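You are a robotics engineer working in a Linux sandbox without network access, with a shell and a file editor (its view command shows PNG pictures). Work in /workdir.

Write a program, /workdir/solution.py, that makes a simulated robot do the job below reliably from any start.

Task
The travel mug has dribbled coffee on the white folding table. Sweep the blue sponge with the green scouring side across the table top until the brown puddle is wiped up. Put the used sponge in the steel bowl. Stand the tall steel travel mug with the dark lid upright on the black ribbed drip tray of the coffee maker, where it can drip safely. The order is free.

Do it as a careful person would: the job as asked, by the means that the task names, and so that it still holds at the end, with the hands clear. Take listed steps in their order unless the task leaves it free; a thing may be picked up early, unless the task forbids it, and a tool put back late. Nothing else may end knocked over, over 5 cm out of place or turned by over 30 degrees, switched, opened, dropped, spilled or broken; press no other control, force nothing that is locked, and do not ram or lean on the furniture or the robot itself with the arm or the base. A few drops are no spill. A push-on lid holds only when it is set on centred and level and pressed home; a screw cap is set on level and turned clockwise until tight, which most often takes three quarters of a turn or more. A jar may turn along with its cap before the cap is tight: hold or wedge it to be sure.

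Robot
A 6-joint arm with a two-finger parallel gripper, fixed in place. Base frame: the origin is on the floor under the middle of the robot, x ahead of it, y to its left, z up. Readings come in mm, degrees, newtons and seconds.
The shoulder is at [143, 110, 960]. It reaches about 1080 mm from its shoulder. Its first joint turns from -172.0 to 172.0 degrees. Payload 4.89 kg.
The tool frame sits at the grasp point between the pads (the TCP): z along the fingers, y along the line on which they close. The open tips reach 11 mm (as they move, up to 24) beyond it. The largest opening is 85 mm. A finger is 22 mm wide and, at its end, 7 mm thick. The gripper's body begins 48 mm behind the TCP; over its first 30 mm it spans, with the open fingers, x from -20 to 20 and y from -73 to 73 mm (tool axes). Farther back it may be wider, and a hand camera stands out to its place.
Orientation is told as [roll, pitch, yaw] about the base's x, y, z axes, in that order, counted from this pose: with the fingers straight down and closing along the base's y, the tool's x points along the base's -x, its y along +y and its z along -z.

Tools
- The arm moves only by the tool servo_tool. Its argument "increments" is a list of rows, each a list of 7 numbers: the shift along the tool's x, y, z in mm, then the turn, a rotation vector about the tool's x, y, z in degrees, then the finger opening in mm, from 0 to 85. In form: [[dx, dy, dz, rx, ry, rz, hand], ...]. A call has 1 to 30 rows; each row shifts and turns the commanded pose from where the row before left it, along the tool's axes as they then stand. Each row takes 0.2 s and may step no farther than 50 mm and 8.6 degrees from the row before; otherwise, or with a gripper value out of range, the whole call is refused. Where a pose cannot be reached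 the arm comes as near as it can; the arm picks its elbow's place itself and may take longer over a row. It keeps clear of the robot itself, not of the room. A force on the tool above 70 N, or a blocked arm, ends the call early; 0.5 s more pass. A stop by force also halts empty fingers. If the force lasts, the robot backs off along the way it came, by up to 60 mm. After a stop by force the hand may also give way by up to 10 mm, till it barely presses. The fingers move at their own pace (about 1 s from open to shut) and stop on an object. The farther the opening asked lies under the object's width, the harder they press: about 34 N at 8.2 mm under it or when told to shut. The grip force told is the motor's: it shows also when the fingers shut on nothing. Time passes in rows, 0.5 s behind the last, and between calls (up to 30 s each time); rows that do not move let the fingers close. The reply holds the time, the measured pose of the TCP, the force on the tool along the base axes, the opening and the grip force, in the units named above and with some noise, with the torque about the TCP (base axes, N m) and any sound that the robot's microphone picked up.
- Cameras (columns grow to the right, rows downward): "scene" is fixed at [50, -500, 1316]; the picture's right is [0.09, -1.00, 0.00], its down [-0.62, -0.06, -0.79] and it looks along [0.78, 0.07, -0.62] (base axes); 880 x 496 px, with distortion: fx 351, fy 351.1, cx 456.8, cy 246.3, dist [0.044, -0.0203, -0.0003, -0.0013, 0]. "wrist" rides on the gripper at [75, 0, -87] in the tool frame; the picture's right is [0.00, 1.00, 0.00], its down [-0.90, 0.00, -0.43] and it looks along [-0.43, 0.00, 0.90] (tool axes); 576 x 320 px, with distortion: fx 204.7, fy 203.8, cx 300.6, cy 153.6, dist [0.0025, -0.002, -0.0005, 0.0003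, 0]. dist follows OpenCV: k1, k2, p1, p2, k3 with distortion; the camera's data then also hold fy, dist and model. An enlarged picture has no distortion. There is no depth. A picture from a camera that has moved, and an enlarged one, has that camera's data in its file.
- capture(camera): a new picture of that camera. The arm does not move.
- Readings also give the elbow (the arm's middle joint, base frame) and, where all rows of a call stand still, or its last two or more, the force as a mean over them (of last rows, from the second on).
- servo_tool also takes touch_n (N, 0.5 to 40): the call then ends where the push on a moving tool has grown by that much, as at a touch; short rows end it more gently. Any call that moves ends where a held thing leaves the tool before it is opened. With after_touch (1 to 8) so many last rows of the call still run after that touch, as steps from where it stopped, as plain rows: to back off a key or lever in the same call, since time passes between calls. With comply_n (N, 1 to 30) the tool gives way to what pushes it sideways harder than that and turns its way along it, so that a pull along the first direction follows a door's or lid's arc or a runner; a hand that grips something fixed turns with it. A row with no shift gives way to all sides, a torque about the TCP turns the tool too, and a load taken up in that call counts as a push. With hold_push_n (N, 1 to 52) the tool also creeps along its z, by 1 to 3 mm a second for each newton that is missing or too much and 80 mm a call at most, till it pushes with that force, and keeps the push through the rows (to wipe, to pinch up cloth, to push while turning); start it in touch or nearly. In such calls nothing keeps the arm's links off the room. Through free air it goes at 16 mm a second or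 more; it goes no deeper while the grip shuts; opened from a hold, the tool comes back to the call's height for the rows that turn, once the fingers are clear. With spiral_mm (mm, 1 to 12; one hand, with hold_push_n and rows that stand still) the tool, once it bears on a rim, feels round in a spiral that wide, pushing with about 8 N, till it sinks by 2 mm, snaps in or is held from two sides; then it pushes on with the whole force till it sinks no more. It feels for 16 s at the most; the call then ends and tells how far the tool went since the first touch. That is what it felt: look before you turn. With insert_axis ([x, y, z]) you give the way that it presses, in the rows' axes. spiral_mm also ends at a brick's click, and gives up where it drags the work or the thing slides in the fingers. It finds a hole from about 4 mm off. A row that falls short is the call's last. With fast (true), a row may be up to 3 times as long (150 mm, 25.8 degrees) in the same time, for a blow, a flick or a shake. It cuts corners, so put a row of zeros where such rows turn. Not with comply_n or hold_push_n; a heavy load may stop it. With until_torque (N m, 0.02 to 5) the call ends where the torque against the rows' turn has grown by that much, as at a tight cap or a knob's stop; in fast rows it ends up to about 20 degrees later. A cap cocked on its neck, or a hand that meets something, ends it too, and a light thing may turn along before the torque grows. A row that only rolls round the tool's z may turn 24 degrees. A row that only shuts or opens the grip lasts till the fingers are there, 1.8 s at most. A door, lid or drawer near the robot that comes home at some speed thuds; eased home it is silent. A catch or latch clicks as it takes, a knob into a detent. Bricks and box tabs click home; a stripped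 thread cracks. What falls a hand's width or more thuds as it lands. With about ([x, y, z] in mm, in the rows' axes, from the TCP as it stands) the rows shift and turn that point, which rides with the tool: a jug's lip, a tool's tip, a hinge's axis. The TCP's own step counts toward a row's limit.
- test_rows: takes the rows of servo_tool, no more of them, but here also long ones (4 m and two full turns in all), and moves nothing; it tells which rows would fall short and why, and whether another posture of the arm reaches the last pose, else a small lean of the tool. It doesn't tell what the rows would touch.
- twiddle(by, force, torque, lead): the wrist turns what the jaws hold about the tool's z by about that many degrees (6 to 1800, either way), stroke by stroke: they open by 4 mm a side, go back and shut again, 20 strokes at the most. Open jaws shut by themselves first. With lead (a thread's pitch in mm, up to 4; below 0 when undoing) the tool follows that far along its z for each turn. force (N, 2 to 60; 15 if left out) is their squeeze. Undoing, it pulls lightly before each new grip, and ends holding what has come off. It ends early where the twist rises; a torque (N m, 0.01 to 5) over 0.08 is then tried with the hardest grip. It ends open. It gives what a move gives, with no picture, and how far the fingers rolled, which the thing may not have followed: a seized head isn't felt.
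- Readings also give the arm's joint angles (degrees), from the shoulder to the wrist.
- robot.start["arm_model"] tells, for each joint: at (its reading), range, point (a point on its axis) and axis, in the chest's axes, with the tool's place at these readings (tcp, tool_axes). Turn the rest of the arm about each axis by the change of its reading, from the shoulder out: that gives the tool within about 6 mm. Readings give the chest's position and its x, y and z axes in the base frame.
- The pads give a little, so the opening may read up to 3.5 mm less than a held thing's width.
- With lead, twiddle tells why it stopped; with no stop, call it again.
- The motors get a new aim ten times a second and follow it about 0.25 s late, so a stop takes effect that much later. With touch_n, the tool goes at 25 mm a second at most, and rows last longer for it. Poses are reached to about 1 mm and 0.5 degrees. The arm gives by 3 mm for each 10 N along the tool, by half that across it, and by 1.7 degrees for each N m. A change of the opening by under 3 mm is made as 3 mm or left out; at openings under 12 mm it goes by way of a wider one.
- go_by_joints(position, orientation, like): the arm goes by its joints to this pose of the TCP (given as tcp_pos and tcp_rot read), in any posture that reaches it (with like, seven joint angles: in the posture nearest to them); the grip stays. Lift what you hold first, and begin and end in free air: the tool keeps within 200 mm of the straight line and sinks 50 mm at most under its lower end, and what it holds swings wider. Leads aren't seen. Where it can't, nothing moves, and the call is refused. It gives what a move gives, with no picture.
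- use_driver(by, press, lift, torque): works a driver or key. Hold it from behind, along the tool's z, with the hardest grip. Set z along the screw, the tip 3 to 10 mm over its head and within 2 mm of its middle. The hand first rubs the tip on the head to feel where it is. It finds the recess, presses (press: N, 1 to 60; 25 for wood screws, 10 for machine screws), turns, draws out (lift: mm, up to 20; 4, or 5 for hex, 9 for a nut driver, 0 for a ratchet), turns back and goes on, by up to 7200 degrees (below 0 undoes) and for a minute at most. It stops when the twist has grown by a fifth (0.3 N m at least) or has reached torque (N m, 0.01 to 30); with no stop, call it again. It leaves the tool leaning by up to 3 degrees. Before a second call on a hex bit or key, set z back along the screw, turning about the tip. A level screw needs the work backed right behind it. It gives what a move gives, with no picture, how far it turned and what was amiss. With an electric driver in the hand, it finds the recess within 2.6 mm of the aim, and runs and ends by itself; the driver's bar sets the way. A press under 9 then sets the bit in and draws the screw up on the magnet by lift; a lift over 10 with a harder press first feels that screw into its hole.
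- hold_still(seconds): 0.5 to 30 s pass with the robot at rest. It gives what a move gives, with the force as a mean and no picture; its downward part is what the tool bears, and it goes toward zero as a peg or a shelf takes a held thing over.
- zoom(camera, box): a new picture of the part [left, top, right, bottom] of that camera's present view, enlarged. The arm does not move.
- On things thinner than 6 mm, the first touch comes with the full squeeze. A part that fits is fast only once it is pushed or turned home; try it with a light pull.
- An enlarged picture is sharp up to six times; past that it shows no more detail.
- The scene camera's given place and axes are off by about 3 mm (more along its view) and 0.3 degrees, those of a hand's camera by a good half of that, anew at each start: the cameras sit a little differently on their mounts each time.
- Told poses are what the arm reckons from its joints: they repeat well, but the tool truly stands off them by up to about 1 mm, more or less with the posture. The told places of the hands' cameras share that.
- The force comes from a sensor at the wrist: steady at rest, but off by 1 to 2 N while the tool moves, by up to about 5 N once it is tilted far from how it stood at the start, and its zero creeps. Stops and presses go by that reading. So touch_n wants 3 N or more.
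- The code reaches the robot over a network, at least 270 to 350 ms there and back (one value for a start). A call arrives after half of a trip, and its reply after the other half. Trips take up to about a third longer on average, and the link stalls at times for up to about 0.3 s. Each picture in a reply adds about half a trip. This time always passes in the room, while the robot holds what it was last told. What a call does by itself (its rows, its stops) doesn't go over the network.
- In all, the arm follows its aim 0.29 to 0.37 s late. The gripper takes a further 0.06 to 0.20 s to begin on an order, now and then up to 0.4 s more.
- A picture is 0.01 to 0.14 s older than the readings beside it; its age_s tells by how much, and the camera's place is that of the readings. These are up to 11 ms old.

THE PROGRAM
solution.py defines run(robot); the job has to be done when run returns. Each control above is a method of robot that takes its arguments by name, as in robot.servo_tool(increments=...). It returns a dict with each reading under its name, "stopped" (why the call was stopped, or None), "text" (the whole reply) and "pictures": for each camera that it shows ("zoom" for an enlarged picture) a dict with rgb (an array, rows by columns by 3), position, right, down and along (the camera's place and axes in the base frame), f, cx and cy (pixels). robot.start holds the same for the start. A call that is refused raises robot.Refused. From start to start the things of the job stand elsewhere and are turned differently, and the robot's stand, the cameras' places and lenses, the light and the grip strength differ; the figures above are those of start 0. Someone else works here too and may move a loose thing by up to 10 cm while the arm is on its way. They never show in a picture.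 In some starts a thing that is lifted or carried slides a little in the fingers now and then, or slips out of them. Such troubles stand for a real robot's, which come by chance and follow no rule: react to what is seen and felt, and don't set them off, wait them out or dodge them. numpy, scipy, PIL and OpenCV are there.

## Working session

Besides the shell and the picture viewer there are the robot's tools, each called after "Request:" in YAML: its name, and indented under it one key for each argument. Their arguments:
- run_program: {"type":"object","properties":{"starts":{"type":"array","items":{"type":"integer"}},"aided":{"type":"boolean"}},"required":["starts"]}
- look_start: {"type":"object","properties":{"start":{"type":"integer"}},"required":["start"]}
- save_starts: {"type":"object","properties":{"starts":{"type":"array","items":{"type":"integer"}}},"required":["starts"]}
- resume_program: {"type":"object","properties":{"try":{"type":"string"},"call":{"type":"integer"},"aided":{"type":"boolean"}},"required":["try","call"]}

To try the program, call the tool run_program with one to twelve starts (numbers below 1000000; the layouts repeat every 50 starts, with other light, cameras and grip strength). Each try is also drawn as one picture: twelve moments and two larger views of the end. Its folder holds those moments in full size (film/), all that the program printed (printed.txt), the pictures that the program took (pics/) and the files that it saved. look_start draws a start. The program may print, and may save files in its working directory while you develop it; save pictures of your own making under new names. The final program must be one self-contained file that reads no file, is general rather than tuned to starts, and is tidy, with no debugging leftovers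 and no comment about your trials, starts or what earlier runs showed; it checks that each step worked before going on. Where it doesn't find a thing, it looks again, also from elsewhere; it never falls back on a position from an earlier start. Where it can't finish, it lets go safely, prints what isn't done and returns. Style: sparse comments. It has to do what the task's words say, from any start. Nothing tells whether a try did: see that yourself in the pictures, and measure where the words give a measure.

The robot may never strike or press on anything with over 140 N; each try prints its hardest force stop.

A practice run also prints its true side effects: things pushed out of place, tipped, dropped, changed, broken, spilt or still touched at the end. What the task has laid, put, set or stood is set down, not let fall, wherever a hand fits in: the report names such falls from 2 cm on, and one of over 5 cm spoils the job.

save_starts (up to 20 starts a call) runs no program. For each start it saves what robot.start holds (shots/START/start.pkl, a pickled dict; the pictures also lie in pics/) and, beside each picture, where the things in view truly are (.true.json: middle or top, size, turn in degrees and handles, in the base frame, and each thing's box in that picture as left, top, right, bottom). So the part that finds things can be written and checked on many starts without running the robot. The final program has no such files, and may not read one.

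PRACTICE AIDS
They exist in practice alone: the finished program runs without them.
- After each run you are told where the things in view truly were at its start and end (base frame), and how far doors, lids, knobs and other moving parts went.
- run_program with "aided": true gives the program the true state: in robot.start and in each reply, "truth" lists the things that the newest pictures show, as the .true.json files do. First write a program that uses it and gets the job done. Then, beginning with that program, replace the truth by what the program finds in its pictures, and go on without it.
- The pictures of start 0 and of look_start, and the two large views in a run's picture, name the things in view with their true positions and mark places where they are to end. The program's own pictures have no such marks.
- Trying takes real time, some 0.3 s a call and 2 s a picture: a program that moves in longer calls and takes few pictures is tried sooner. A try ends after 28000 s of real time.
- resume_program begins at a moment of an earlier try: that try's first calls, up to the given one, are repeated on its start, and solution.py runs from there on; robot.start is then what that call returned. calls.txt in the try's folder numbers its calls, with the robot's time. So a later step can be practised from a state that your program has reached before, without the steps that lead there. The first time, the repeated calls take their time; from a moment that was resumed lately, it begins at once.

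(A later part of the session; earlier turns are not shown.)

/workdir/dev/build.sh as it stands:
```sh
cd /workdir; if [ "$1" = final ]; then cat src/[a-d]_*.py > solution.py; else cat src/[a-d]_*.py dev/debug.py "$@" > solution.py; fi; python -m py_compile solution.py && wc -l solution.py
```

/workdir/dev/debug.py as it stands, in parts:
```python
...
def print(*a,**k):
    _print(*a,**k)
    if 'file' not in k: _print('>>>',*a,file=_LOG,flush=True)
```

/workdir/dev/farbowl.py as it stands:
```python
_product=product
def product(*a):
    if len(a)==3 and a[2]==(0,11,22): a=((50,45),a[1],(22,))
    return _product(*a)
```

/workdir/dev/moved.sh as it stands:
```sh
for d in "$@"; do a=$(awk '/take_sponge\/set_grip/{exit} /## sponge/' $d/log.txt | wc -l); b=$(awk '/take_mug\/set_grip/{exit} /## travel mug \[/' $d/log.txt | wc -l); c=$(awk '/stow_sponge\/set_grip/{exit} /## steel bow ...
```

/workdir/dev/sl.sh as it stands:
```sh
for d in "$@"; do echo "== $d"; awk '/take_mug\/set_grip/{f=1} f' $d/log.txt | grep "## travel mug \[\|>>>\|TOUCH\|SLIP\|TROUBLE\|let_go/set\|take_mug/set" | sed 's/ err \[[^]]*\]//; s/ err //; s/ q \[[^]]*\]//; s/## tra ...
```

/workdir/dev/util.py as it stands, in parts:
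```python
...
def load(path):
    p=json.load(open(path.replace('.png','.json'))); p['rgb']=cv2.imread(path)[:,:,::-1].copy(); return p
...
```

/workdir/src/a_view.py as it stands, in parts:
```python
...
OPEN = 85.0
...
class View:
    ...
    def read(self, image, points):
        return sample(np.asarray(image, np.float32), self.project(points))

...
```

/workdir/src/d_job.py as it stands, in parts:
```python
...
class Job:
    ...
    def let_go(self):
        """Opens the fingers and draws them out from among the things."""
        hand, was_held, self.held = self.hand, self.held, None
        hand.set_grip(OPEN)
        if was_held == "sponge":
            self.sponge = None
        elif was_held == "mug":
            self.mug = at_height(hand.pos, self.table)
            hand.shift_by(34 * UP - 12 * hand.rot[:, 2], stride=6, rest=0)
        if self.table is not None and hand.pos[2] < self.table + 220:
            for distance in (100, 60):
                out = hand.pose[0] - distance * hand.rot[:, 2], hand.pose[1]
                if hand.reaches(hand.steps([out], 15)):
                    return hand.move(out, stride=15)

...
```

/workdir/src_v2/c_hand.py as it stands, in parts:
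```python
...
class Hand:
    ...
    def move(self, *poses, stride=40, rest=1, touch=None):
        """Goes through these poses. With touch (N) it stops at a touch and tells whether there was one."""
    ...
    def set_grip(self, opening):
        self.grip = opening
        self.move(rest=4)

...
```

```bash
cd /workdir; for s in 33 83; do echo "== $s"; awk '/stow_sponge\/travel/{f=1} /posture/{f=0} f' runs/027_start$s/log.txt | sed 's/ err \[[^]]*\]//; s/ q \[[^]]*\]//; s/  */ /g' | grep -v "mug\|roomiest" | cut -c1-150; done; N=16 sh dev/sl.sh runs/027_start33 runs/027_start83; grep -h "find_tray" runs/027_*/log.txt; grep -h "find_sponge" runs/027_start33/log.txt runs/027_start67/log.txt | cut -c1-150
```

```text
== 33
 move stow_sponge/travel 1 [ 715.6 -150.1 912.6] F [0. 0.6 0.6] gap 44.6 5.3 t 105.8 
 look 12 bowl_stays [0.07, 0.54, 0.63] 44.6
 find_standing bowl_outline [ 799.2 -234.6 719.4] [0.47, 0.11, 0.11, 0.09] 0.3 s
 ## sponge [ 763. -196. 838.] rel [-0.2 -0.5 21.2] 
 move stow_sponge/travel 1 [ 753.3 -186.7 854.4] F [-0.1 0.6 1.6] gap 44.6 5.8 t 110.1 
 look 13 bowl_stays [-0.08, 0.83, 1.56] 44.6
 find_standing bowl_outline [ 797.7 -231.1 723.5] [0.54, 0.13, 0.14, 0.12] 0.4 s
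 ## sponge [ 798. -231. 779.] rel [ 0.2 0.1 23.5] 
 move persist/stow_sponge 2 [ 787.4 -219.9 796.8] F [0.1 0.8 0.6] gap 44.6 5.5 t 115.1 
 ## sponge [ 812. -246. 756.] rel [-0.3 0.6 18.4] 
 move persist/stow_sponge 1 [ 804.3 -237.2 770.2] F [-0.1 1.1 2.8] gap 44.9 6.5 t 119.0 TOUCH 
 ## sponge [ 810. -240. 755.] rel [-4.7 -2.2 14.9] 
 ## steel bowl [ 799. -231. 761.] rel [-11.6 -0.5 1.2] 0
 move stow_sponge/set_grip 0 [ 804.2 -237.2 769.4] err F [0.4 1.1 0.5] gap 79.9 0.2 t 125.6 
 ## sponge [ 803. -232. 754.] rel [ -9.8 -3.9 200.4] 
 ## steel bowl [ 793. -224. 760.] rel [-15.7 -2.3 187.6] 0
 move persist/stow_sponge 2 [ 716.4 -147. 913.8] F [0. 0.7 0.8] gap 84.8 0.1 t 128.7 
 look 14 sponge_in_bowl [-0.13, 0.83, 0.6] 84.8
 find_standing bowl_outline [ 795.7 -227.5 719. ] [0.54, 0.11, 0.13, 0.06] 0.3 s
== 83
 move stow_sponge/travel 1 [ 718.7 -148.2 909.9] F [-0.3 1.9 1.6] gap 43.7 6.6 t 98.2 
 look 11 bowl_stays [-0.15, 1.93, 1.53] 43.7
 find_standing bowl_outline [ 799.3 -234.1 718.7] [0.51, 0.11, 0.1, 0.1] 0.4 s
 ## sponge [ 762. -196. 838.] rel [ 0.2 0.9 20.3] 
 move stow_sponge/travel 1 [ 753.5 -185.9 853.4] F [-0.1 1.9 2.2] gap 43.7 6.4 t 102.5 
 look 12 bowl_stays [-0.17, 1.89, 2.28] 43.7
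 find_standing bowl_outline [ 797.9 -231.4 722.4] [0.51, 0.14, 0.13, 0.12] 0.4 s
 ## sponge [ 796. -231. 780.] rel [ 0.5 0.5 21. ] 
 move persist/stow_sponge 2 [ 786.7 -220.7 795.8] F [0.3 1.6 1.3] gap 43.7 6.1 t 107.3 
 ## sponge [ 811. -246. 756.] rel [ 1.3 0.3 17.5] 
 move persist/stow_sponge 1 [ 802.7 -237. 768.6] F [-0.2 1.6 3. ] gap 43.7 6.9 t 111.1 TOUCH 
 ## sponge [ 808. -240. 755.] rel [-4.1 -1.6 14.2] 
 ## steel bowl [ 797. -231. 761.] rel [-11.1 0. 0.5] 1
 move stow_sponge/set_grip 0 [ 802.7 -236.9 768.5] err F [0. 1.4 0.7] gap 79.6 0.0 t 117.7 
 ## sponge [ 786. -226. 754.] rel [-21.6 5.4 189.5] 
 ## steel bowl [ 777. -219. 760.] rel [-26.4 7.1 177.7] 0
 move persist/stow_sponge 2 [ 716.8 -146.5 913.1] F [0.2 0.9 0.9] gap 85.0 0.2 t 120.8 
 look 13 sponge_in_bowl [0.22, 1.17, 1.0] 85.0
 find_standing bowl_outline [ 779.9 -220.8 718.6] [0.55, 0.11, 0.12, 0.12] 0.3 s
== runs/027_start33
 take_mug/set_grip 0 [ 658 -487 780] F [-1 2 0] gap 81 21 
 m [ 657 -487 827] rel [23 0 -3] 3
 m [ 474 -503 806] rel [2 1 7] 2
>>> the mug has slid in the fingers
 m [ 474 -504 804] rel [3 0 7] 2
 put_down/shift_by 1 [ 468 -497 801] F [-0 3 -1] gap 82 21 TOUCH 
 m [ 473 -503 800] rel [-1 0 6] 0
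 let_go/set_grip 0 [ 468 -498 801] F [-0 3 0] gap 85 0 
 take_mug/set_grip 0 [ 473 -503 774 ] F [-0 3 1] gap 81 20 
 m [ 473 -504 824] rel [26 -0 -2] 0
 m [ 468 -494 823] rel [25 0 -1] 0
 m [ 469 -495 914] rel [25 0 -1] 0
 m [ 467 -495 914] rel [25 0 -2] 1
 m [ 415 -633 913] rel [24 0 -1] 2
 m [ 393 -688 913] rel [24 0 -2] 2
 m [ 394 -689 901] rel [24 0 -1] 1
== runs/027_start83
 take_mug/set_grip 0 [ 657 -487 779] F [2 2 2] gap 81 18 
 m [ 657 -488 830] rel [26 0 -2] 0
 m [ 475 -504 808] rel [5 1 8] 4
>>> the mug has slid in the fingers
 m [ 474 -505 803] rel [5 1 8] 4
 put_down/shift_by 1 [ 468 -497 798] F [1 2 1] gap 82 15 TOUCH 
 m [ 473 -502 803] rel [ 4 -0 5] 4
 let_go/set_grip 0 [ 468 -497 798] F [2 2 2] gap 85 0 
 m [ 472 -504 803] rel [-21 -2 5] 4
 m [ 471 -507 801] rel [-22 0 7] 1
 m [ 470 -508 800] rel [-23 0 9] 0
 take_mug/set_grip 0 [ 467 -502 775] F [1 2 2] gap 81 18 
 m [ 472 -507 823] rel [24 0 4] 0
 m [ 473 -501 824] rel [25 0 4] 0
 m [ 473 -502 910] rel [25 0 4] 0
 m [ 420 -640 911] rel [25 0 4 ] 0
    find_tray  [array([ 395. , -690.1,  819.3]), -45.47] [0.74, 0.74, 0.68] 0.7 s
    find_tray  [array([ 396.9, -694.9,  819.4]), -45.32] [0.75, 0.75, 0.65] 0.9 s
    find_tray  [array([ 397.5, -692.3,  820.2]), -44.93] [0.75, 0.75, 0.66] 1.0 s
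    find_tray  [array([ 357.9, -726.7,  818.4]), -45.84] [0.74, 0.74, 0.68] 0.6 s
    find_tray  [array([ 360. , -727.5,  819.9]), -45.33] [0.74, 0.74, 0.66] 0.9 s
    find_tray  [array([ 432. , -798.8,  818.5]), -45.14] [0.74, 0.74, 0.68] 0.7 s
    find_tray  [array([ 430.8, -803.2,  819.1]), -45.39] [0.74, 0.74, 0.65] 0.8 s
    find_tray  [array([ 395.6, -695.4,  816.9]), -45.02] [0.74, 0.74, 0.68] 0.7 s
    find_tray  [array([ 397.3, -695.2,  816.5]), -45.28] [0.74, 0.74, 0.66] 0.6 s
    find_tray  [array([ 397.5, -694.3,  817.1]), -45.28] [0.74, 0.74, 0.65] 0.9 s
    find_sponge  None [] 0.0 s
    find_sponge  None [] 0.0 s
    find_sponge  None [] 0.0 s
    find_sponge  [array([ 280.3, -386.4,  719.9]), 205.87, [90, 60, 32]] [0.89, 0.89, 0.56] 0.2 s
    find_sponge  [array([ 282.5, -387.4,  719.9]), 25.32, [90, 60, 32]] [0.92, 0.92, 0.72] 0.2 s
    find_sponge  None [] 0.0 s
    find_sponge  [array([ 406.9, -243.2,  720.4]), 140.76, [90, 60, 32]] [0.89, 0.89, 0.61] 0.3 s
    find_sponge  [array([ 405.7, -243.3,  720.4]), 140.22, [90, 60, 32]] [0.91, 0.91, 0.75] 0.2 s
```

```bash
cd /workdir; awk '/sight_tray/{f=1} f' runs/027_start67/log.txt | sed 's/ err \[[^]]*\]//; s/ q \[[^]]*\]//; s/  */ /g' | grep -v "mug lid\|roomiest\|narrowest_way/set\| look " | cut -c1-130; for d in runs/02[3467]*; do echo -n "$d "; grep "## travel mug \[" $d/log.txt 2>/dev/null| sed -n '2p' | sed 's/.*rel//' ; done
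```

```text
 move sight_tray/travel 1 [ 296.3 -563.6 949.6] F [ 0.7 0.4 -0.9] gap 85.1 0.0 t 140.0 
 find_tray [array([ 360. , -727.5, 819.9]), -45.33] [0.74, 0.74, 0.66] 0.9 s
 move take_mug/travel 1 [ 515.3 -415.6 954.5] F [ 0.9 -0.3 -0.8] gap 85.1 0.1 t 145.8 
 find_standing mug_outline [ 622. -523.5 727.3] [0.52, 0.14, 0.15, 0.12] 0.4 s
 move take_mug/travel 1 [ 565.5 -466.3 846.4] F [ 0.2 0.3 -1.4] gap 85.1 0.0 t 150.5 
 find_standing mug_outline [ 621.2 -522.7 726.7] [0.53, 0.17, 0.16, 0.22] 0.5 s
 move stand_mug/take_mug 2 [ 621.5 -522.9 845.3] F [ 0.8 0.5 -1.1] gap 85.1 0.0 t 157.6 
 find_standing mug_outline [ 621.9 -523.6 726.3] [0.52, 0.2, 0.15, 0.16] 0.6 s
 move take_mug/narrowest_way 1 [ 622.1 -523.9 828.4] F [ 0.6 -0.2 -0.5] gap 85.1 0.0 t 162.0 
 move take_mug/narrowest_way 1 [ 622. -524.1 827.9] F [ 0.6 -0.7 -1. ] gap 85.1 0.0 t 168.9 
 move take_mug/narrowest_way 1 [ 622.3 -523.9 828.5] F [ 0.5 0.6 -1. ] gap 85.1 0.0 t 175.2 
 move stand_mug/take_mug 2 [ 621.8 -524.2 778.9] F [ 0.9 0.6 -0.9] gap 85.1 0.0 t 183.8 
 move take_mug/set_grip 0 [ 621.8 -524. 778.9] err F [ 0.7 0.6 -0.8] gap 81.6 17.8 t 186.0 
 ## travel mug [ 622. -524. 830.] rel [27.5 0.2 -2.2] 0
 move take_mug/shift_by 1 [ 621.8 -523.8 802.4] F [ 1. 0.1 -3.3] gap 81.6 17.7 t 188.2 
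 find_mug_level 749.4 [] 0.0 s
 ## travel mug [ 430. -529. 827.] rel [25. 0.1 -3.5] 6
 move stand_mug/travel 1 [ 431.2 -529.9 801.8] F [ 0.9 0. -3.4] gap 81.6 18.2 t 193.7 
 find_mug_level 741.8 [] 0.0 s
 ## travel mug [ 431. -529. 919.] rel [24.2 -0.1 -3.6] 5
 move persist/stand_mug 1 [ 431.9 -530.2 894.6] F [ 1.5 0.2 -3.3] gap 81.6 17.2 t 197.8 
 find_mug_level 834.5 [] 0.0 s
 move persist/stand_mug 1 [ 432.2 -530.2 893.6] F [ 1.3 0. -3.6] gap 81.6 17.0 t 201.2 
 ## travel mug [ 378. -667. 919.] rel [24.7 0.2 -2.8] 5
 ## travel mug [ 356. -722. 916.] rel [22. 0.5 -3.2] 7
 move persist/stand_mug 1 [ 357.2 -722.6 893.8] F [ 1. 0.4 -3.5] gap 81.6 17.9 t 211.9 
 ## travel mug [ 357. -722. 904.] rel [21.8 -0.5 -2.8] 7
 move persist/stand_mug 1 [ 357.2 -723. 882. ] F [ 1.2 -0.1 -0.5] gap 81.6 18.0 t 214.5 TOUCH 
 ## travel mug [ 364. -731. 900.] rel [18.9 0.8 9. ] 0
 move let_go/set_grip 0 [ 357.2 -722.9 881.9] err F [ 0.5 0.2 -0.4] gap 85.1 0.1 t 216.6 
 move let_go/shift_by 1 [ 348. -713.9 916.3] F [ 0.9 -0.3 -0.8] gap 85.1 0.0 t 219.1 
 move stand_mug/let_go 1 [ 278.4 -642.9 925. ] F [ 1. 0.4 -0.8] gap 85.1 0.0 t 222.1 
 find_mug_level 822.36 [] 0.0 s
 move stand_clear/travel 1 [ 367.5 -439.5 1049.4] F [ 1. -0.5 -0.4] gap 85.1 0.1 t 226.9 
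>>> Done.
runs/023_start51  [27.2 -0.1 -1.2] 0
runs/023_start53  [26.5  0.5 -2.1] 0
runs/023_start54  [28.  -0.4 -2.1] 0
runs/023_start56  [26.1  1.2 -2.2] 0
runs/024_start122  [27.  -0.5 -1.7] 0
runs/024_start22  [25.   0.5 -4.9] 11
runs/024_start52  [26.5  0.1  0. ] 0
runs/024_start57  [27.4  0.3 -1. ] 0
runs/024_start59  [26.1 -0.1 -1.1] 0
runs/024_start73  [26.9 -0.5 -1.7] 0
runs/026_start30 runs/026_start31 runs/026_start32 runs/026_start33 runs/026_start34 runs/027_start33  [23.1  0.4 -3.1] 3
runs/027_start67  [27.5  0.2 -2.2] 0
runs/027_start75  [25.4 -0.1 -3.3] 0
runs/027_start83  [26.4  0.8 -2.2] 0
```

```bash
cd /workdir; python - <<'E'
p='src/d_job.py'; s=open(p).read()
old="""        hand.set_grip(OPEN)
        self.held = self.sponge = None
        hand.move(over, short, stride=20)
"""
new="""        # Wide open, the fingers would shove the bowl.
        hand.set_grip(min(OPEN, hand.gap + 25))
        self.held = self.sponge = None
        hand.move(over, stride=20)
        hand.grip = OPEN
        hand.move(short, stride=20, rest=3)
"""
assert s.count(old)==1
open(p,'w').write(s.replace(old,new))
E
sh dev/build.sh dev/farbowl.py
```

```text
1039 solution.py
```

Request:
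run_program:
  starts: [83,125,71]
  aided: true

```text
start 83: the program ran to its end; ended at 221 s after 119 calls; force stops 0; side effects: none; picture: runs/028_start83/film.png
truly, at the start (base frame, mm): sponge middle [282.0, -387.0, 736.0]; steel bowl middle [798.0, -232.0, 760.0], turned 55.0 degrees; travel mug middle [658.0, -488.0, 806.0], turned 135.0 degrees; coffee maker drip tray top [393.0, -689.0, 820.0], turned -135.0 degrees; travel mug lid middle [658.0, -488.0, 874.0], turned 135.0 degrees; coffee maker lid middle [391.0, -687.0, 1128.0], turned to -0.0 degrees (shut 0.0, open 80.0)
truly, at the end (base frame, mm): sponge middle [808.0, -242.0, 755.0]; steel bowl middle [798.0, -233.0, 760.0], turned 55.0 degrees; travel mug middle [393.0, -690.0, 900.0], turned 135.0 degrees; coffee maker drip tray top [393.0, -689.0, 820.0], turned -135.0 degrees; coffee maker lid middle [391.0, -687.0, 1128.0], turned to -0.0 degrees (shut 0.0, open 80.0); travel mug lid middle [393.0, -690.0, 968.0], turned 135.0 degrees; small cup key middle [497.0, -726.0, 1146.0], slid to -0.0 (shut 0.0, open 2.0); pod coffee maker middle [398.0, -771.0, 971.0], turned -135.0 degrees; medium cup key middle [464.0, -759.0, 1146.0], slid to -0.0 (shut 0.0, open 2.0); coffee pod middle [394.0, -624.0, 750.0], turned 135.0 degrees; coffee pod middle [344.0, -675.0, 750.0], turned 172.0 degrees; silicone trivet middle [615.0, -488.0, 723.0], turned 135.0 degrees
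truly, parts that move: coffee maker lid turns from 0 (shut) to 80 (open) degrees: -0 at the start, -0 to -0 on the way, -0 at the end; pod drawer slides from 0 (shut) to 240 (open) mm: 0 at the start, 0 to 0 on the way, 0 at the end; microwave start key slides from 0 (shut) to 2 (open) mm: -0 at the start, -0 to -0 on the way, -0 at the end; microwave time dial turns from 0 (shut) to 270 (open) degrees: 0 at the start, 0 to 0 on the way, 0 at the end; microwave stop key slides from 0 (shut) to 2 (open) mm: -0 at the start, -0 to -0 on the way, -0 at the end; small cup key slides from 0 (shut) to 2 (open) mm: -0 at the start, -0 to -0 on the way, -0 at the end; medium cup key slides from 0 (shut) to 2 (open) mm: -0 at the start, -0 to -0 on the way, -0 at the end
Done.

start 125: the program ran to its end; ended at 238 s after 120 calls; force stops 0; side effects: none; picture: runs/028_start125/film.png
truly, at the start (base frame, mm): sponge middle [274.0, -501.0, 736.0]; steel bowl middle [955.0, -436.0, 760.0], turned 122.0 degrees; travel mug middle [693.0, -594.0, 806.0], turned 135.0 degrees; coffee maker drip tray top [428.0, -795.0, 820.0], turned -135.0 degrees
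truly, at the end (base frame, mm): sponge middle [965.0, -446.0, 755.0]; steel bowl middle [956.0, -436.0, 760.0], turned 119.0 degrees; travel mug middle [428.0, -795.0, 900.0], turned 136.0 degrees; coffee maker drip tray top [428.0, -795.0, 820.0], turned -135.0 degrees; coffee maker lid middle [426.0, -793.0, 1128.0], turned to -0.0 degrees (shut 0.0, open 80.0); travel mug lid middle [428.0, -795.0, 968.0], turned 136.0 degrees; coffee pod middle [429.0, -730.0, 750.0], turned 135.0 degrees; small cup key middle [532.0, -832.0, 1146.0], slid to -0.0 (shut 0.0, open 2.0); medium cup key middle [499.0, -866.0, 1146.0], slid to -0.0 (shut 0.0, open 2.0); pod coffee maker middle [433.0, -878.0, 971.0], turned -135.0 degrees; coffee pod middle [379.0, -781.0, 750.0], turned 172.0 degrees; silicone trivet middle [651.0, -594.0, 723.0], turned 135.0 degrees
truly, parts that move: coffee maker lid turns from 0 (shut) to 80 (open) degrees: -0 at the start, -0 to -0 on the way, -0 at the end; pod drawer slides from 0 (shut) to 240 (open) mm: 0 at the start, 0 to 0 on the way, 0 at the end; microwave start key slides from 0 (shut) to 2 (open) mm: -0 at the start, -0 to -0 on the way, -0 at the end; microwave time dial turns from 0 (shut) to 270 (open) degrees: 0 at the start, 0 to 0 on the way, 0 at the end; microwave stop key slides from 0 (shut) to 2 (open) mm: -0 at the start, -0 to -0 on the way, -0 at the end; small cup key slides from 0 (shut) to 2 (open) mm: -0 at the start, -0 to -0 on the way, -0 at the end; medium cup key slides from 0 (shut) to 2 (open) mm: -0 at the start, -0 to -0 on the way, -0 at the end
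Done.

start 71: the program ran to its end; ended at 216 s after 118 calls; force stops 0; side effects: none; picture: runs/028_start71/film.png
truly, at the start (base frame, mm): sponge middle [201.0, -537.0, 736.0]; steel bowl middle [877.0, -386.0, 760.0], turned -86.0 degrees; travel mug middle [658.0, -559.0, 806.0], turned 135.0 degrees; coffee maker drip tray top [393.0, -760.0, 820.0], turned -135.0 degrees
truly, at the end (base frame, mm): sponge middle [885.0, -397.0, 755.0]; steel bowl middle [877.0, -386.0, 760.0], turned -86.0 degrees; travel mug middle [392.0, -755.0, 900.0], turned 135.0 degrees; coffee maker drip tray top [393.0, -760.0, 820.0], turned -135.0 degrees; travel mug lid middle [392.0, -755.0, 968.0], turned 135.0 degrees; coffee maker lid middle [391.0, -758.0, 1128.0], turned to -0.0 degrees (shut 0.0, open 80.0); small cup key middle [497.0, -797.0, 1146.0], slid to -0.0 (shut 0.0, open 2.0); coffee pod middle [394.0, -695.0, 750.0], turned 135.0 degrees; medium cup key middle [464.0, -830.0, 1146.0], slid to -0.0 (shut 0.0, open 2.0); pod coffee maker middle [398.0, -842.0, 971.0], turned -135.0 degrees; silicone trivet middle [615.0, -559.0, 723.0], turned 135.0 degrees; coffee pod middle [344.0, -745.0, 750.0], turned 172.0 degrees; coffee maker power key middle [542.0, -830.0, 1146.0], slid to -0.0 (shut 0.0, open 2.0); large cup key middle [431.0, -863.0, 1146.0], slid to -0.0 (shut 0.0, open 2.0)
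truly, parts that move: microwave time dial turns from 0 (shut) to 270 (open) degrees: 0 at the start, 0 to 0 on the way, 0 at the end; coffee maker lid turns from 0 (shut) to 80 (open) degrees: -0 at the start, -0 to -0 on the way, -0 at the end; small cup key slides from 0 (shut) to 2 (open) mm: -0 at the start, -0 to -0 on the way, -0 at the end; medium cup key slides from 0 (shut) to 2 (open) mm: -0 at the start, -0 to -0 on the way, -0 at the end; large cup key slides from 0 (shut) to 2 (open) mm: -0 at the start, -0 to -0 on the way, -0 at the end; pod drawer slides from 0 (shut) to 240 (open) mm: 0 at the start, 0 to 0 on the way, 0 at the end; microwave start key slides from 0 (shut) to 2 (open) mm: -0 at the start, -0 to -0 on the way, -0 at the end; microwave stop key slides from 0 (shut) to 2 (open) mm: -0 at the start, -0 to -0 on the way, -0 at the end
Done.
```

```bash
cd /workdir; sh dev/build.sh final; awk 'length>120{print FILENAME": "FNR}' solution.py; grep -n "truth\|pickle\|[^_a-z]open(\|_log" solution.py; md5sum solution.py
```

```text
974 solution.py
d66cbf325185480f92466ab7adef6826  solution.py
```

Request:
run_program:
  starts: [35,36,37,38,39]
  aided: false

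```text
start 35: the program ran to its end; ended at 214 s after 118 calls; force stops 0; side effects: none; picture: runs/029_start35/film.png
truly, at the start (base frame, mm): sponge middle [273.0, -564.0, 736.0]; steel bowl middle [837.0, -342.0, 760.0], turned 116.0 degrees; travel mug middle [622.0, -523.0, 806.0], turned 135.0 degrees; coffee maker drip tray top [357.0, -724.0, 820.0], turned -135.0 degrees; microwave time dial middle [863.0, -1.0, 892.0], turned to 0.0 degrees (shut 0.0, open 270.0)
truly, at the end (base frame, mm): sponge middle [840.0, -346.0, 755.0]; steel bowl middle [837.0, -342.0, 760.0], turned 116.0 degrees; travel mug middle [361.0, -728.0, 900.0], turned 135.0 degrees; coffee maker drip tray top [357.0, -724.0, 820.0], turned -135.0 degrees; coffee maker lid middle [356.0, -723.0, 1128.0], turned to -0.0 degrees (shut 0.0, open 80.0); travel mug lid middle [361.0, -728.0, 968.0], turned 135.0 degrees; small cup key middle [462.0, -762.0, 1146.0], slid to -0.0 (shut 0.0, open 2.0); coffee pod middle [358.0, -660.0, 750.0], turned 135.0 degrees; medium cup key middle [428.0, -795.0, 1146.0], slid to -0.0 (shut 0.0, open 2.0); pod coffee maker middle [363.0, -807.0, 971.0], turned -135.0 degrees; coffee maker power key middle [506.0, -795.0, 1146.0], slid to -0.0 (shut 0.0, open 2.0); silicone trivet middle [580.0, -523.0, 723.0], turned 135.0 degrees; large cup key middle [395.0, -828.0, 1146.0], slid to -0.0 (shut 0.0, open 2.0); coffee pod middle [308.0, -710.0, 750.0], turned 172.0 degrees
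truly, parts that move: microwave time dial turns from 0 (shut) to 270 (open) degrees: 0 at the start, 0 to 0 on the way, 0 at the end; microwave start key slides from 0 (shut) to 2 (open) mm: -0 at the start, -0 to -0 on the way, -0 at the end; coffee maker lid turns from 0 (shut) to 80 (open) degrees: -0 at the start, -0 to -0 on the way, -0 at the end; small cup key slides from 0 (shut) to 2 (open) mm: -0 at the start, -0 to -0 on the way, -0 at the end; medium cup key slides from 0 (shut) to 2 (open) mm: -0 at the start, -0 to -0 on the way, -0 at the end; large cup key slides from 0 (shut) to 2 (open) mm: -0 at the start, -0 to -0 on the way, -0 at the end; coffee maker power key slides from 0 (shut) to 2 (open) mm: -0 at the start, -0 to -0 on the way, -0 at the end; pod drawer slides from 0 (shut) to 240 (open) mm: 0 at the start, 0 to 0 on the way, 0 at the end
Done.

start 36: the program ran to its end; ended at 218 s after 119 calls; force stops 0; side effects: none; picture: runs/029_start36/film.png
truly, at the start (base frame, mm): sponge middle [333.0, -436.0, 736.0]; steel bowl middle [891.0, -332.0, 760.0], turned -105.0 degrees; travel mug middle [622.0, -523.0, 806.0], turned 135.0 degrees; coffee maker drip tray top [357.0, -724.0, 820.0], turned -135.0 degrees; microwave time dial middle [863.0, -1.0, 892.0], turned to 0.0 degrees (shut 0.0, open 270.0); microwave start key middle [848.0, -23.0, 812.0], slid to -0.0 (shut 0.0, open 2.0)
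truly, at the end (base frame, mm): sponge middle [894.0, -336.0, 756.0]; steel bowl middle [891.0, -332.0, 760.0], turned -105.0 degrees; travel mug middle [359.0, -727.0, 900.0], turned 135.0 degrees; coffee maker drip tray top [357.0, -724.0, 820.0], turned -135.0 degrees; coffee maker lid middle [356.0, -723.0, 1128.0], turned to -0.0 degrees (shut 0.0, open 80.0); travel mug lid middle [359.0, -727.0, 968.0], turned 135.0 degrees; small cup key middle [462.0, -762.0, 1146.0], slid to -0.0 (shut 0.0, open 2.0); coffee pod middle [358.0, -660.0, 750.0], turned 135.0 degrees; pod coffee maker middle [363.0, -807.0, 971.0], turned -135.0 degrees; medium cup key middle [428.0, -795.0, 1146.0], slid to -0.0 (shut 0.0, open 2.0); coffee maker power key middle [506.0, -795.0, 1146.0], slid to -0.0 (shut 0.0, open 2.0); silicone trivet middle [580.0, -523.0, 723.0], turned 135.0 degrees; large cup key middle [395.0, -828.0, 1146.0], slid to -0.0 (shut 0.0, open 2.0); coffee pod middle [308.0, -710.0, 750.0], turned 172.0 degrees
truly, parts that move: microwave time dial turns from 0 (shut) to 270 (open) degrees: 0 at the start, 0 to 0 on the way, 0 at the end; microwave start key slides from 0 (shut) to 2 (open) mm: -0 at the start, -0 to -0 on the way, -0 at the end; coffee maker lid turns from 0 (shut) to 80 (open) degrees: -0 at the start, -0 to -0 on the way, -0 at the end; small cup key slides from 0 (shut) to 2 (open) mm: -0 at the start, -0 to -0 on the way, -0 at the end; medium cup key slides from 0 (shut) to 2 (open) mm: -0 at the start, -0 to -0 on the way, -0 at the end; large cup key slides from 0 (shut) to 2 (open) mm: -0 at the start, -0 to -0 on the way, -0 at the end; coffee maker power key slides from 0 (shut) to 2 (open) mm: -0 at the start, -0 to -0 on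 the way, -0 at the end; pod drawer slides from 0 (shut) to 240 (open) mm: 0 at the start, 0 to 0 on the way, 0 at the end
Done.

start 37: the program ran to its end; ended at 222 s after 119 calls; force stops 0; side effects: none; picture: runs/029_start37/film.png
truly, at the start (base frame, mm): sponge middle [466.0, -380.0, 736.0]; steel bowl middle [808.0, -278.0, 760.0], turned 79.0 degrees; travel mug middle [622.0, -523.0, 806.0], turned 135.0 degrees; coffee maker drip tray top [357.0, -724.0, 820.0], turned -135.0 degrees; travel mug lid middle [622.0, -523.0, 874.0], turned 135.0 degrees; microwave time dial middle [863.0, -1.0, 892.0], turned to 0.0 degrees (shut 0.0, open 270.0); microwave start key middle [848.0, -23.0, 812.0], slid to -0.0 (shut 0.0, open 2.0); silicone trivet middle [580.0, -523.0, 723.0], turned 135.0 degrees
truly, at the end (base frame, mm): sponge middle [812.0, -281.0, 756.0]; steel bowl middle [808.0, -278.0, 760.0], turned 79.0 degrees; travel mug middle [364.0, -728.0, 900.0], turned 136.0 degrees; coffee maker drip tray top [357.0, -724.0, 820.0], turned -135.0 degrees; coffee maker lid middle [356.0, -723.0, 1128.0], turned to -0.0 degrees (shut 0.0, open 80.0); travel mug lid middle [364.0, -728.0, 968.0], turned 136.0 degrees; small cup key middle [462.0, -762.0, 1146.0], slid to -0.0 (shut 0.0, open 2.0); coffee pod middle [358.0, -660.0, 750.0], turned 135.0 degrees; pod coffee maker middle [363.0, -807.0, 971.0], turned -135.0 degrees; medium cup key middle [429.0, -795.0, 1146.0], slid to -0.0 (shut 0.0, open 2.0); coffee maker power key middle [506.0, -795.0, 1146.0], slid to -0.0 (shut 0.0, open 2.0); silicone trivet middle [580.0, -523.0, 723.0], turned 135.0 degrees; large cup key middle [395.0, -828.0, 1146.0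], slid to -0.0 (shut 0.0, open 2.0); coffee pod middle [308.0, -710.0, 750.0], turned 172.0 degrees
truly, parts that move: microwave time dial turns from 0 (shut) to 270 (open) degrees: 0 at the start, 0 to 0 on the way, 0 at the end; microwave start key slides from 0 (shut) to 2 (open) mm: -0 at the start, -0 to -0 on the way, -0 at the end; coffee maker lid turns from 0 (shut) to 80 (open) degrees: -0 at the start, -0 to -0 on the way, -0 at the end; pod drawer slides from 0 (shut) to 240 (open) mm: 0 at the start, 0 to 0 on the way, 0 at the end; microwave stop key slides from 0 (shut) to 2 (open) mm: -0 at the start, -0 to -0 on the way, -0 at the end; small cup key slides from 0 (shut) to 2 (open) mm: -0 at the start, -0 to -0 on the way, -0 at the end; medium cup key slides from 0 (shut) to 2 (open) mm: -0 at the start, -0 to -0 on the way, -0 at the end; coffee maker power key slides from 0 (shut) to 2 (open) mm: -0 at the start, -0 to -0 on the way, -0 at the end
Done.

start 38: the program ran to its end; ended at 713 s after 389 calls; force stops 0; side effects: none; picture: runs/029_start38/film.png
truly, at the start (base frame, mm): sponge middle [627.0, -126.0, 736.0]; steel bowl middle [681.0, 392.0, 760.0], turned -128.0 degrees; travel mug middle [860.0, 70.0, 806.0], turned 180.0 degrees; coffee maker drip tray top [815.0, -260.0, 820.0], turned -90.0 degrees; coffee maker lid middle [812.0, -260.0, 1128.0], turned to -0.0 degrees (shut 0.0, open 80.0); medium cup key middle [915.0, -259.0, 1146.0], slid to -0.0 (shut 0.0, open 2.0); small cup key middle [915.0, -212.0, 1146.0], slid to -0.0 (shut 0.0, open 2.0); large cup key middle [915.0, -306.0, 1146.0], slid to -0.0 (shut 0.0, open 2.0); pod coffee maker middle [877.0, -314.0, 971.0], turned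 -90.0 degrees; coffee pod middle [770.0, -284.0, 750.0], turned -143.0 degrees; coffee pod middle [770.0, -213.0, 750.0], turned 180.0 degrees; coffee pod middle [770.0, -355.0, 750.0], turned -106.0 degrees; coffee pod middle [770.0, -426.0, 750.0], turned -69.0 degrees; coffee maker power key middle [970.0, -204.0, 1146.0], slid to -0.0 (shut 0.0, open 2.0); coffee maker water tank middle [938.0, -403.0, 932.0], turned -90.0 degrees; pod drawer middle [855.0, -320.0, 735.0], slid to 0.0 (shut 0.0, open 240.0)
truly, at the end (base frame, mm): sponge middle [628.0, -124.0, 736.0]; steel bowl middle [681.0, 392.0, 760.0], turned -128.0 degrees; travel mug middle [817.0, -260.0, 900.0], turned 179.0 degrees; coffee maker drip tray top [815.0, -260.0, 820.0], turned -90.0 degrees; travel mug lid middle [817.0, -260.0, 968.0], turned 179.0 degrees; coffee pod middle [770.0, -284.0, 750.0], turned -143.0 degrees; coffee pod middle [770.0, -213.0, 750.0], turned 180.0 degrees; coffee pod middle [770.0, -355.0, 750.0], turned -106.0 degrees; coffee maker lid middle [812.0, -260.0, 1128.0], turned to -0.0 degrees (shut 0.0, open 80.0); coffee pod middle [770.0, -426.0, 750.0], turned -69.0 degrees; pod drawer middle [855.0, -320.0, 735.0], slid to 0.0 (shut 0.0, open 240.0); pod coffee maker middle [877.0, -314.0, 971.0], turned -90.0 degrees; pod drawer stand middle [895.0, -320.0, 759.0], turned -90.0 degrees
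truly, parts that move: coffee maker lid turns from 0 (shut) to 80 (open) degrees: -0 at the start, -0 to -0 on the way, -0 at the end; medium cup key slides from 0 (shut) to 2 (open) mm: -0 at the start, -0 to -0 on the way, -0 at the end; small cup key slides from 0 (shut) to 2 (open) mm: -0 at the start, -0 to -0 on the way, -0 at the end; large cup key slides from 0 (shut) to 2 (open) mm: -0 at the start, -0 to -0 on the way, -0 at the end; coffee maker power key slides from 0 (shut) to 2 (open) mm: -0 at the start, -0 to -0 on the way, -0 at the end; pod drawer slides from 0 (shut) to 240 (open) mm: 0 at the start, 0 to 0 on the way, 0 at the end; microwave start key slides from 0 (shut) to 2 (open) mm: -0 at the start, -0 to -0 on the way, -0 at the end; microwave time dial turns from 0 (shut) to 270 (open) degrees: 0 at the start, 0 to 0 on the way, 0 at the end
Trouble: not found: bowl
Trouble: not found: bowl
Trouble: not found: bowl
Trouble: the bowl does not keep its place
Trouble: not found: bowl
Trouble: not found: bowl
Trouble: not found: bowl
Trouble: no clear way
Trouble: no clear way
Trouble: no clear way
Trouble: no clear way
Trouble: no clear way
Trouble: no clear way
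Trouble: no clear way
Trouble: no clear way
Not done: the sponge is not in the bowl; the hand is not clear

start 39: the program ran to its end; ended at 219 s after 119 calls; force stops 0; side effects: none; picture: runs/029_start39/film.png
truly, at the start (base frame, mm): sponge middle [427.0, -416.0, 736.0]; steel bowl middle [937.0, -269.0, 760.0], turned 52.0 degrees; travel mug middle [693.0, -523.0, 806.0], turned 135.0 degrees; coffee maker drip tray top [428.0, -724.0, 820.0], turned -135.0 degrees
truly, at the end (base frame, mm): sponge middle [941.0, -273.0, 755.0]; steel bowl middle [937.0, -270.0, 760.0], turned 52.0 degrees; travel mug middle [428.0, -728.0, 900.0], turned 134.0 degrees; coffee maker drip tray top [428.0, -724.0, 820.0], turned -135.0 degrees; coffee maker lid middle [426.0, -723.0, 1128.0], turned to -0.0 degrees (shut 0.0, open 80.0); travel mug lid middle [428.0, -728.0, 968.0], turned 134.0 degrees; small cup key middle [532.0, -762.0, 1146.0], slid to -0.0 (shut 0.0, open 2.0); coffee pod middle [429.0, -660.0, 750.0], turned 135.0 degrees; pod coffee maker middle [433.0, -807.0, 971.0], turned -135.0 degrees; medium cup key middle [499.0, -795.0, 1146.0], slid to -0.0 (shut 0.0, open 2.0); coffee pod middle [379.0, -710.0, 750.0], turned 172.0 degrees; large cup key middle [466.0, -828.0, 1146.0], slid to -0.0 (shut 0.0, open 2.0); coffee maker power key middle [577.0, -795.0, 1146.0], slid to -0.0 (shut 0.0, open 2.0); silicone trivet middle [650.0, -523.0, 723.0], turned 135.0 degrees; coffee pod middle [329.0, -760.0, 750.0], turned -151.0 degrees
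truly, parts that move: coffee maker lid turns from 0 (shut) to 80 (open) degrees: -0 at the start, -0 to -0 on the way, -0 at the end; small cup key slides from 0 (shut) to 2 (open) mm: -0 at the start, -0 to -0 on the way, -0 at the end; medium cup key slides from 0 (shut) to 2 (open) mm: -0 at the start, -0 to -0 on the way, -0 at the end; large cup key slides from 0 (shut) to 2 (open) mm: -0 at the start, -0 to -0 on the way, -0 at the end; coffee maker power key slides from 0 (shut) to 2 (open) mm: -0 at the start, -0 to -0 on the way, -0 at the end; pod drawer slides from 0 (shut) to 240 (open) mm: 0 at the start, 0 to 0 on the way, 0 at the end; microwave start key slides from 0 (shut) to 2 (open) mm: -0 at the start, -0 to -0 on the way, -0 at the end; microwave time dial turns from 0 (shut) to 270 (open) degrees: 0 at the start, 0 to 0 on the way, 0 at the end
Done.
```

View /workdir/runs/029_start38/film.png

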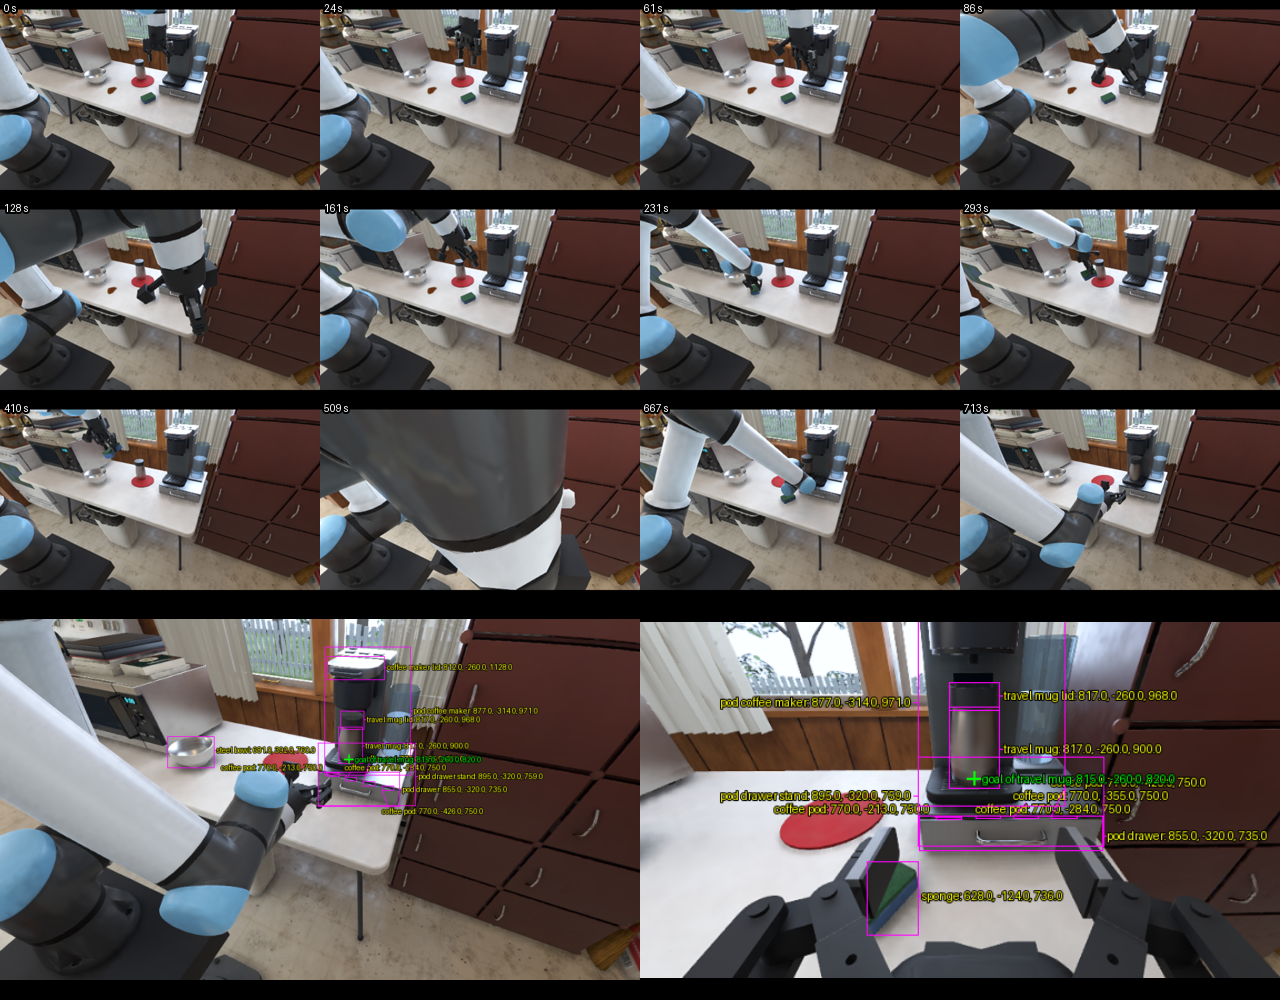

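Request:
save_starts:
  starts: [38,88,138,188,33]

```text
shots/38: start.pkl, pics/000_scene.true.json, pics/000_wrist.true.json
shots/88: start.pkl, pics/000_scene.true.json, pics/000_wrist.true.json
shots/138: start.pkl, pics/000_scene.true.json, pics/000_wrist.true.json
shots/188: start.pkl, pics/000_scene.true.json, pics/000_wrist.true.json
shots/33: start.pkl, pics/000_scene.true.json, pics/000_wrist.true.json
```

```bash
cd /workdir; python - <<'E'
import pickle,numpy as np,cv2,json
np.set_printoptions(precision=2,suppress=True,linewidth=200)
for n in (0,1,2,3,5,7,9,15,18,21,25,29,33,38,88,138,188):
    s=pickle.load(open(f'shots/{n}/start.pkl','rb')); c=s['pictures']['scene']
    print(n,s['tcp_pos'],s['tcp_rot'],np.round(s['joint angles']),np.round(c['position']),np.array(c['along']),round(c['f']),c['rgb'].shape)
ims=[]
for n in (38,88,33,0):
    s=pickle.load(open(f'shots/{n}/start.pkl','rb'))
    a=cv2.resize(s['pictures']['scene']['rgb'][:,:,::-1],(568,320)); ims.append(np.hstack([a,cv2.resize(s['pictures']['wrist']['rgb'][:,:,::-1],(576,320))]))
cv2.imwrite('/tmp/a.png',np.vstack(ims))
E
```

```text
0 [431.1, -110.6, 1077.0] [0.0, 0.0, 0.0] [-37. -17.   0. 114.  97.  90. -37.] [  50. -500. 1316.] [ 0.78  0.07 -0.62] 351 (496, 880, 3)
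1 [472.2, -185.1, 1083.7] [0.0, 0.0, 0.1] [-41.  -8.   0. 106.  98.  90. -42.] [ 220. -650. 1316.] [ 0.59  0.28 -0.76] 338 (496, 880, 3)
2 [467.8, -216.9, 1073.6] [-0.1, 0.1, 0.1] [-45.  -6.   0. 106. 100.  90. -45.] [  50. -500. 1476.] [ 0.57 -0.29 -0.77] 334 (496, 880, 3)
3 [356.1, -452.6, 1111.9] [0.0, -0.1, 0.1] [-71.   4.   0.  90.  94.  90. -71.] [  50. -650. 1316.] [ 0.77 -0.16 -0.62] 325 (496, 880, 3)
5 [169.7, -547.7, 1131.4] [0.0, 0.0, 0.0] [-92.   7.   0.  84.  91.  90. -92.] [ 400.  500. 1316.] [-0.2  -0.83 -0.51] 364 (496, 880, 3)
7 [176.8, -532.0, 1147.4] [-0.1, 0.0, 0.0] [-92.   5.   0.  84.  89.  90. -92.] [ 400.  499. 1315.] [-0.07 -0.86 -0.5 ] 370 (496, 880, 3)
9 [187.1, -497.4, 1065.9] [0.1, 0.0, -0.1] [-91.   2.   0. 100. 101.  90. -91.] [ 400.  500. 1316.] [-0.07 -0.86 -0.51] 356 (496, 880, 3)
15 [535.0, -168.0, 1145.2] [-0.1, -0.2, 0.0] [-35.  -1.   0.  91.  90.  90. -35.] [  50. -500. 1476.] [ 0.68 -0.04 -0.74] 354 (496, 880, 3)
18 [557.3, -289.1, 1127.4] [0.0, 0.0, 0.0] [-44.   9.   0.  82.  92.  90. -44.] [ 400.  650. 1316.] [-0.24 -0.94 -0.24] 319 (496, 880, 3)
21 [387.9, -481.7, 1054.1] [0.0, 0.0, 0.1] [-69.  11.   0.  90. 102.  90. -69.] [ 400.  500. 1476.] [ 0.49 -0.81 -0.32] 384 (496, 880, 3)
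25 [377.1, -417.1, 1071.2] [0.0, 0.0, 0.1] [-68.   3.   0.  98. 100.  90. -68.] [ 220. -500. 1316.] [ 0.43 -0.33 -0.84] 333 (496, 880, 3)
29 [510.4, 14.8, 1144.8] [0.0, -0.1, 0.0] [-15.  -8.   0.  98.  89.  90. -15.] [  50. -650. 1316.] [ 0.85  0.11 -0.51] 324 (496, 880, 3)
33 [113.1, -549.2, 1074.7] [-0.1, 0.0, 0.0] [-98.   6.   0.  93. 100.  90. -99.] [ 400.  500. 1316.] [ 0.49 -0.82 -0.31] 372 (496, 880, 3)
38 [568.2, -251.0, 1062.8] [-0.1, 0.0, 0.0] [-40.   9.   0.  92. 101.  90. -40.] [  50. -500. 1316.] [ 0.7   0.28 -0.66] 335 (496, 880, 3)
88 [583.2, 125.4, 1063.5] [0.0, 0.1, -0.1] [ -1.   5.   0.  96. 101.  90.  -1.] [  50.  500. 1316.] [ 0.76 -0.19 -0.62] 387 (496, 880, 3)
138 [527.8, -373.6, 1069.1] [0.0, 0.0, 0.0] [-52.  13.   0.  86.  99.  90. -52.] [ 400.  500. 1476.] [ 0.29 -0.53 -0.8 ] 353 (496, 880, 3)
188 [467.4, -330.0, 1120.6] [0.0, 0.0, 0.0] [-54.   2.   0.  91.  93.  90. -54.] [  50.  500. 1316.] [ 0.86 -0.14 -0.48] 307 (496, 880, 3)
```

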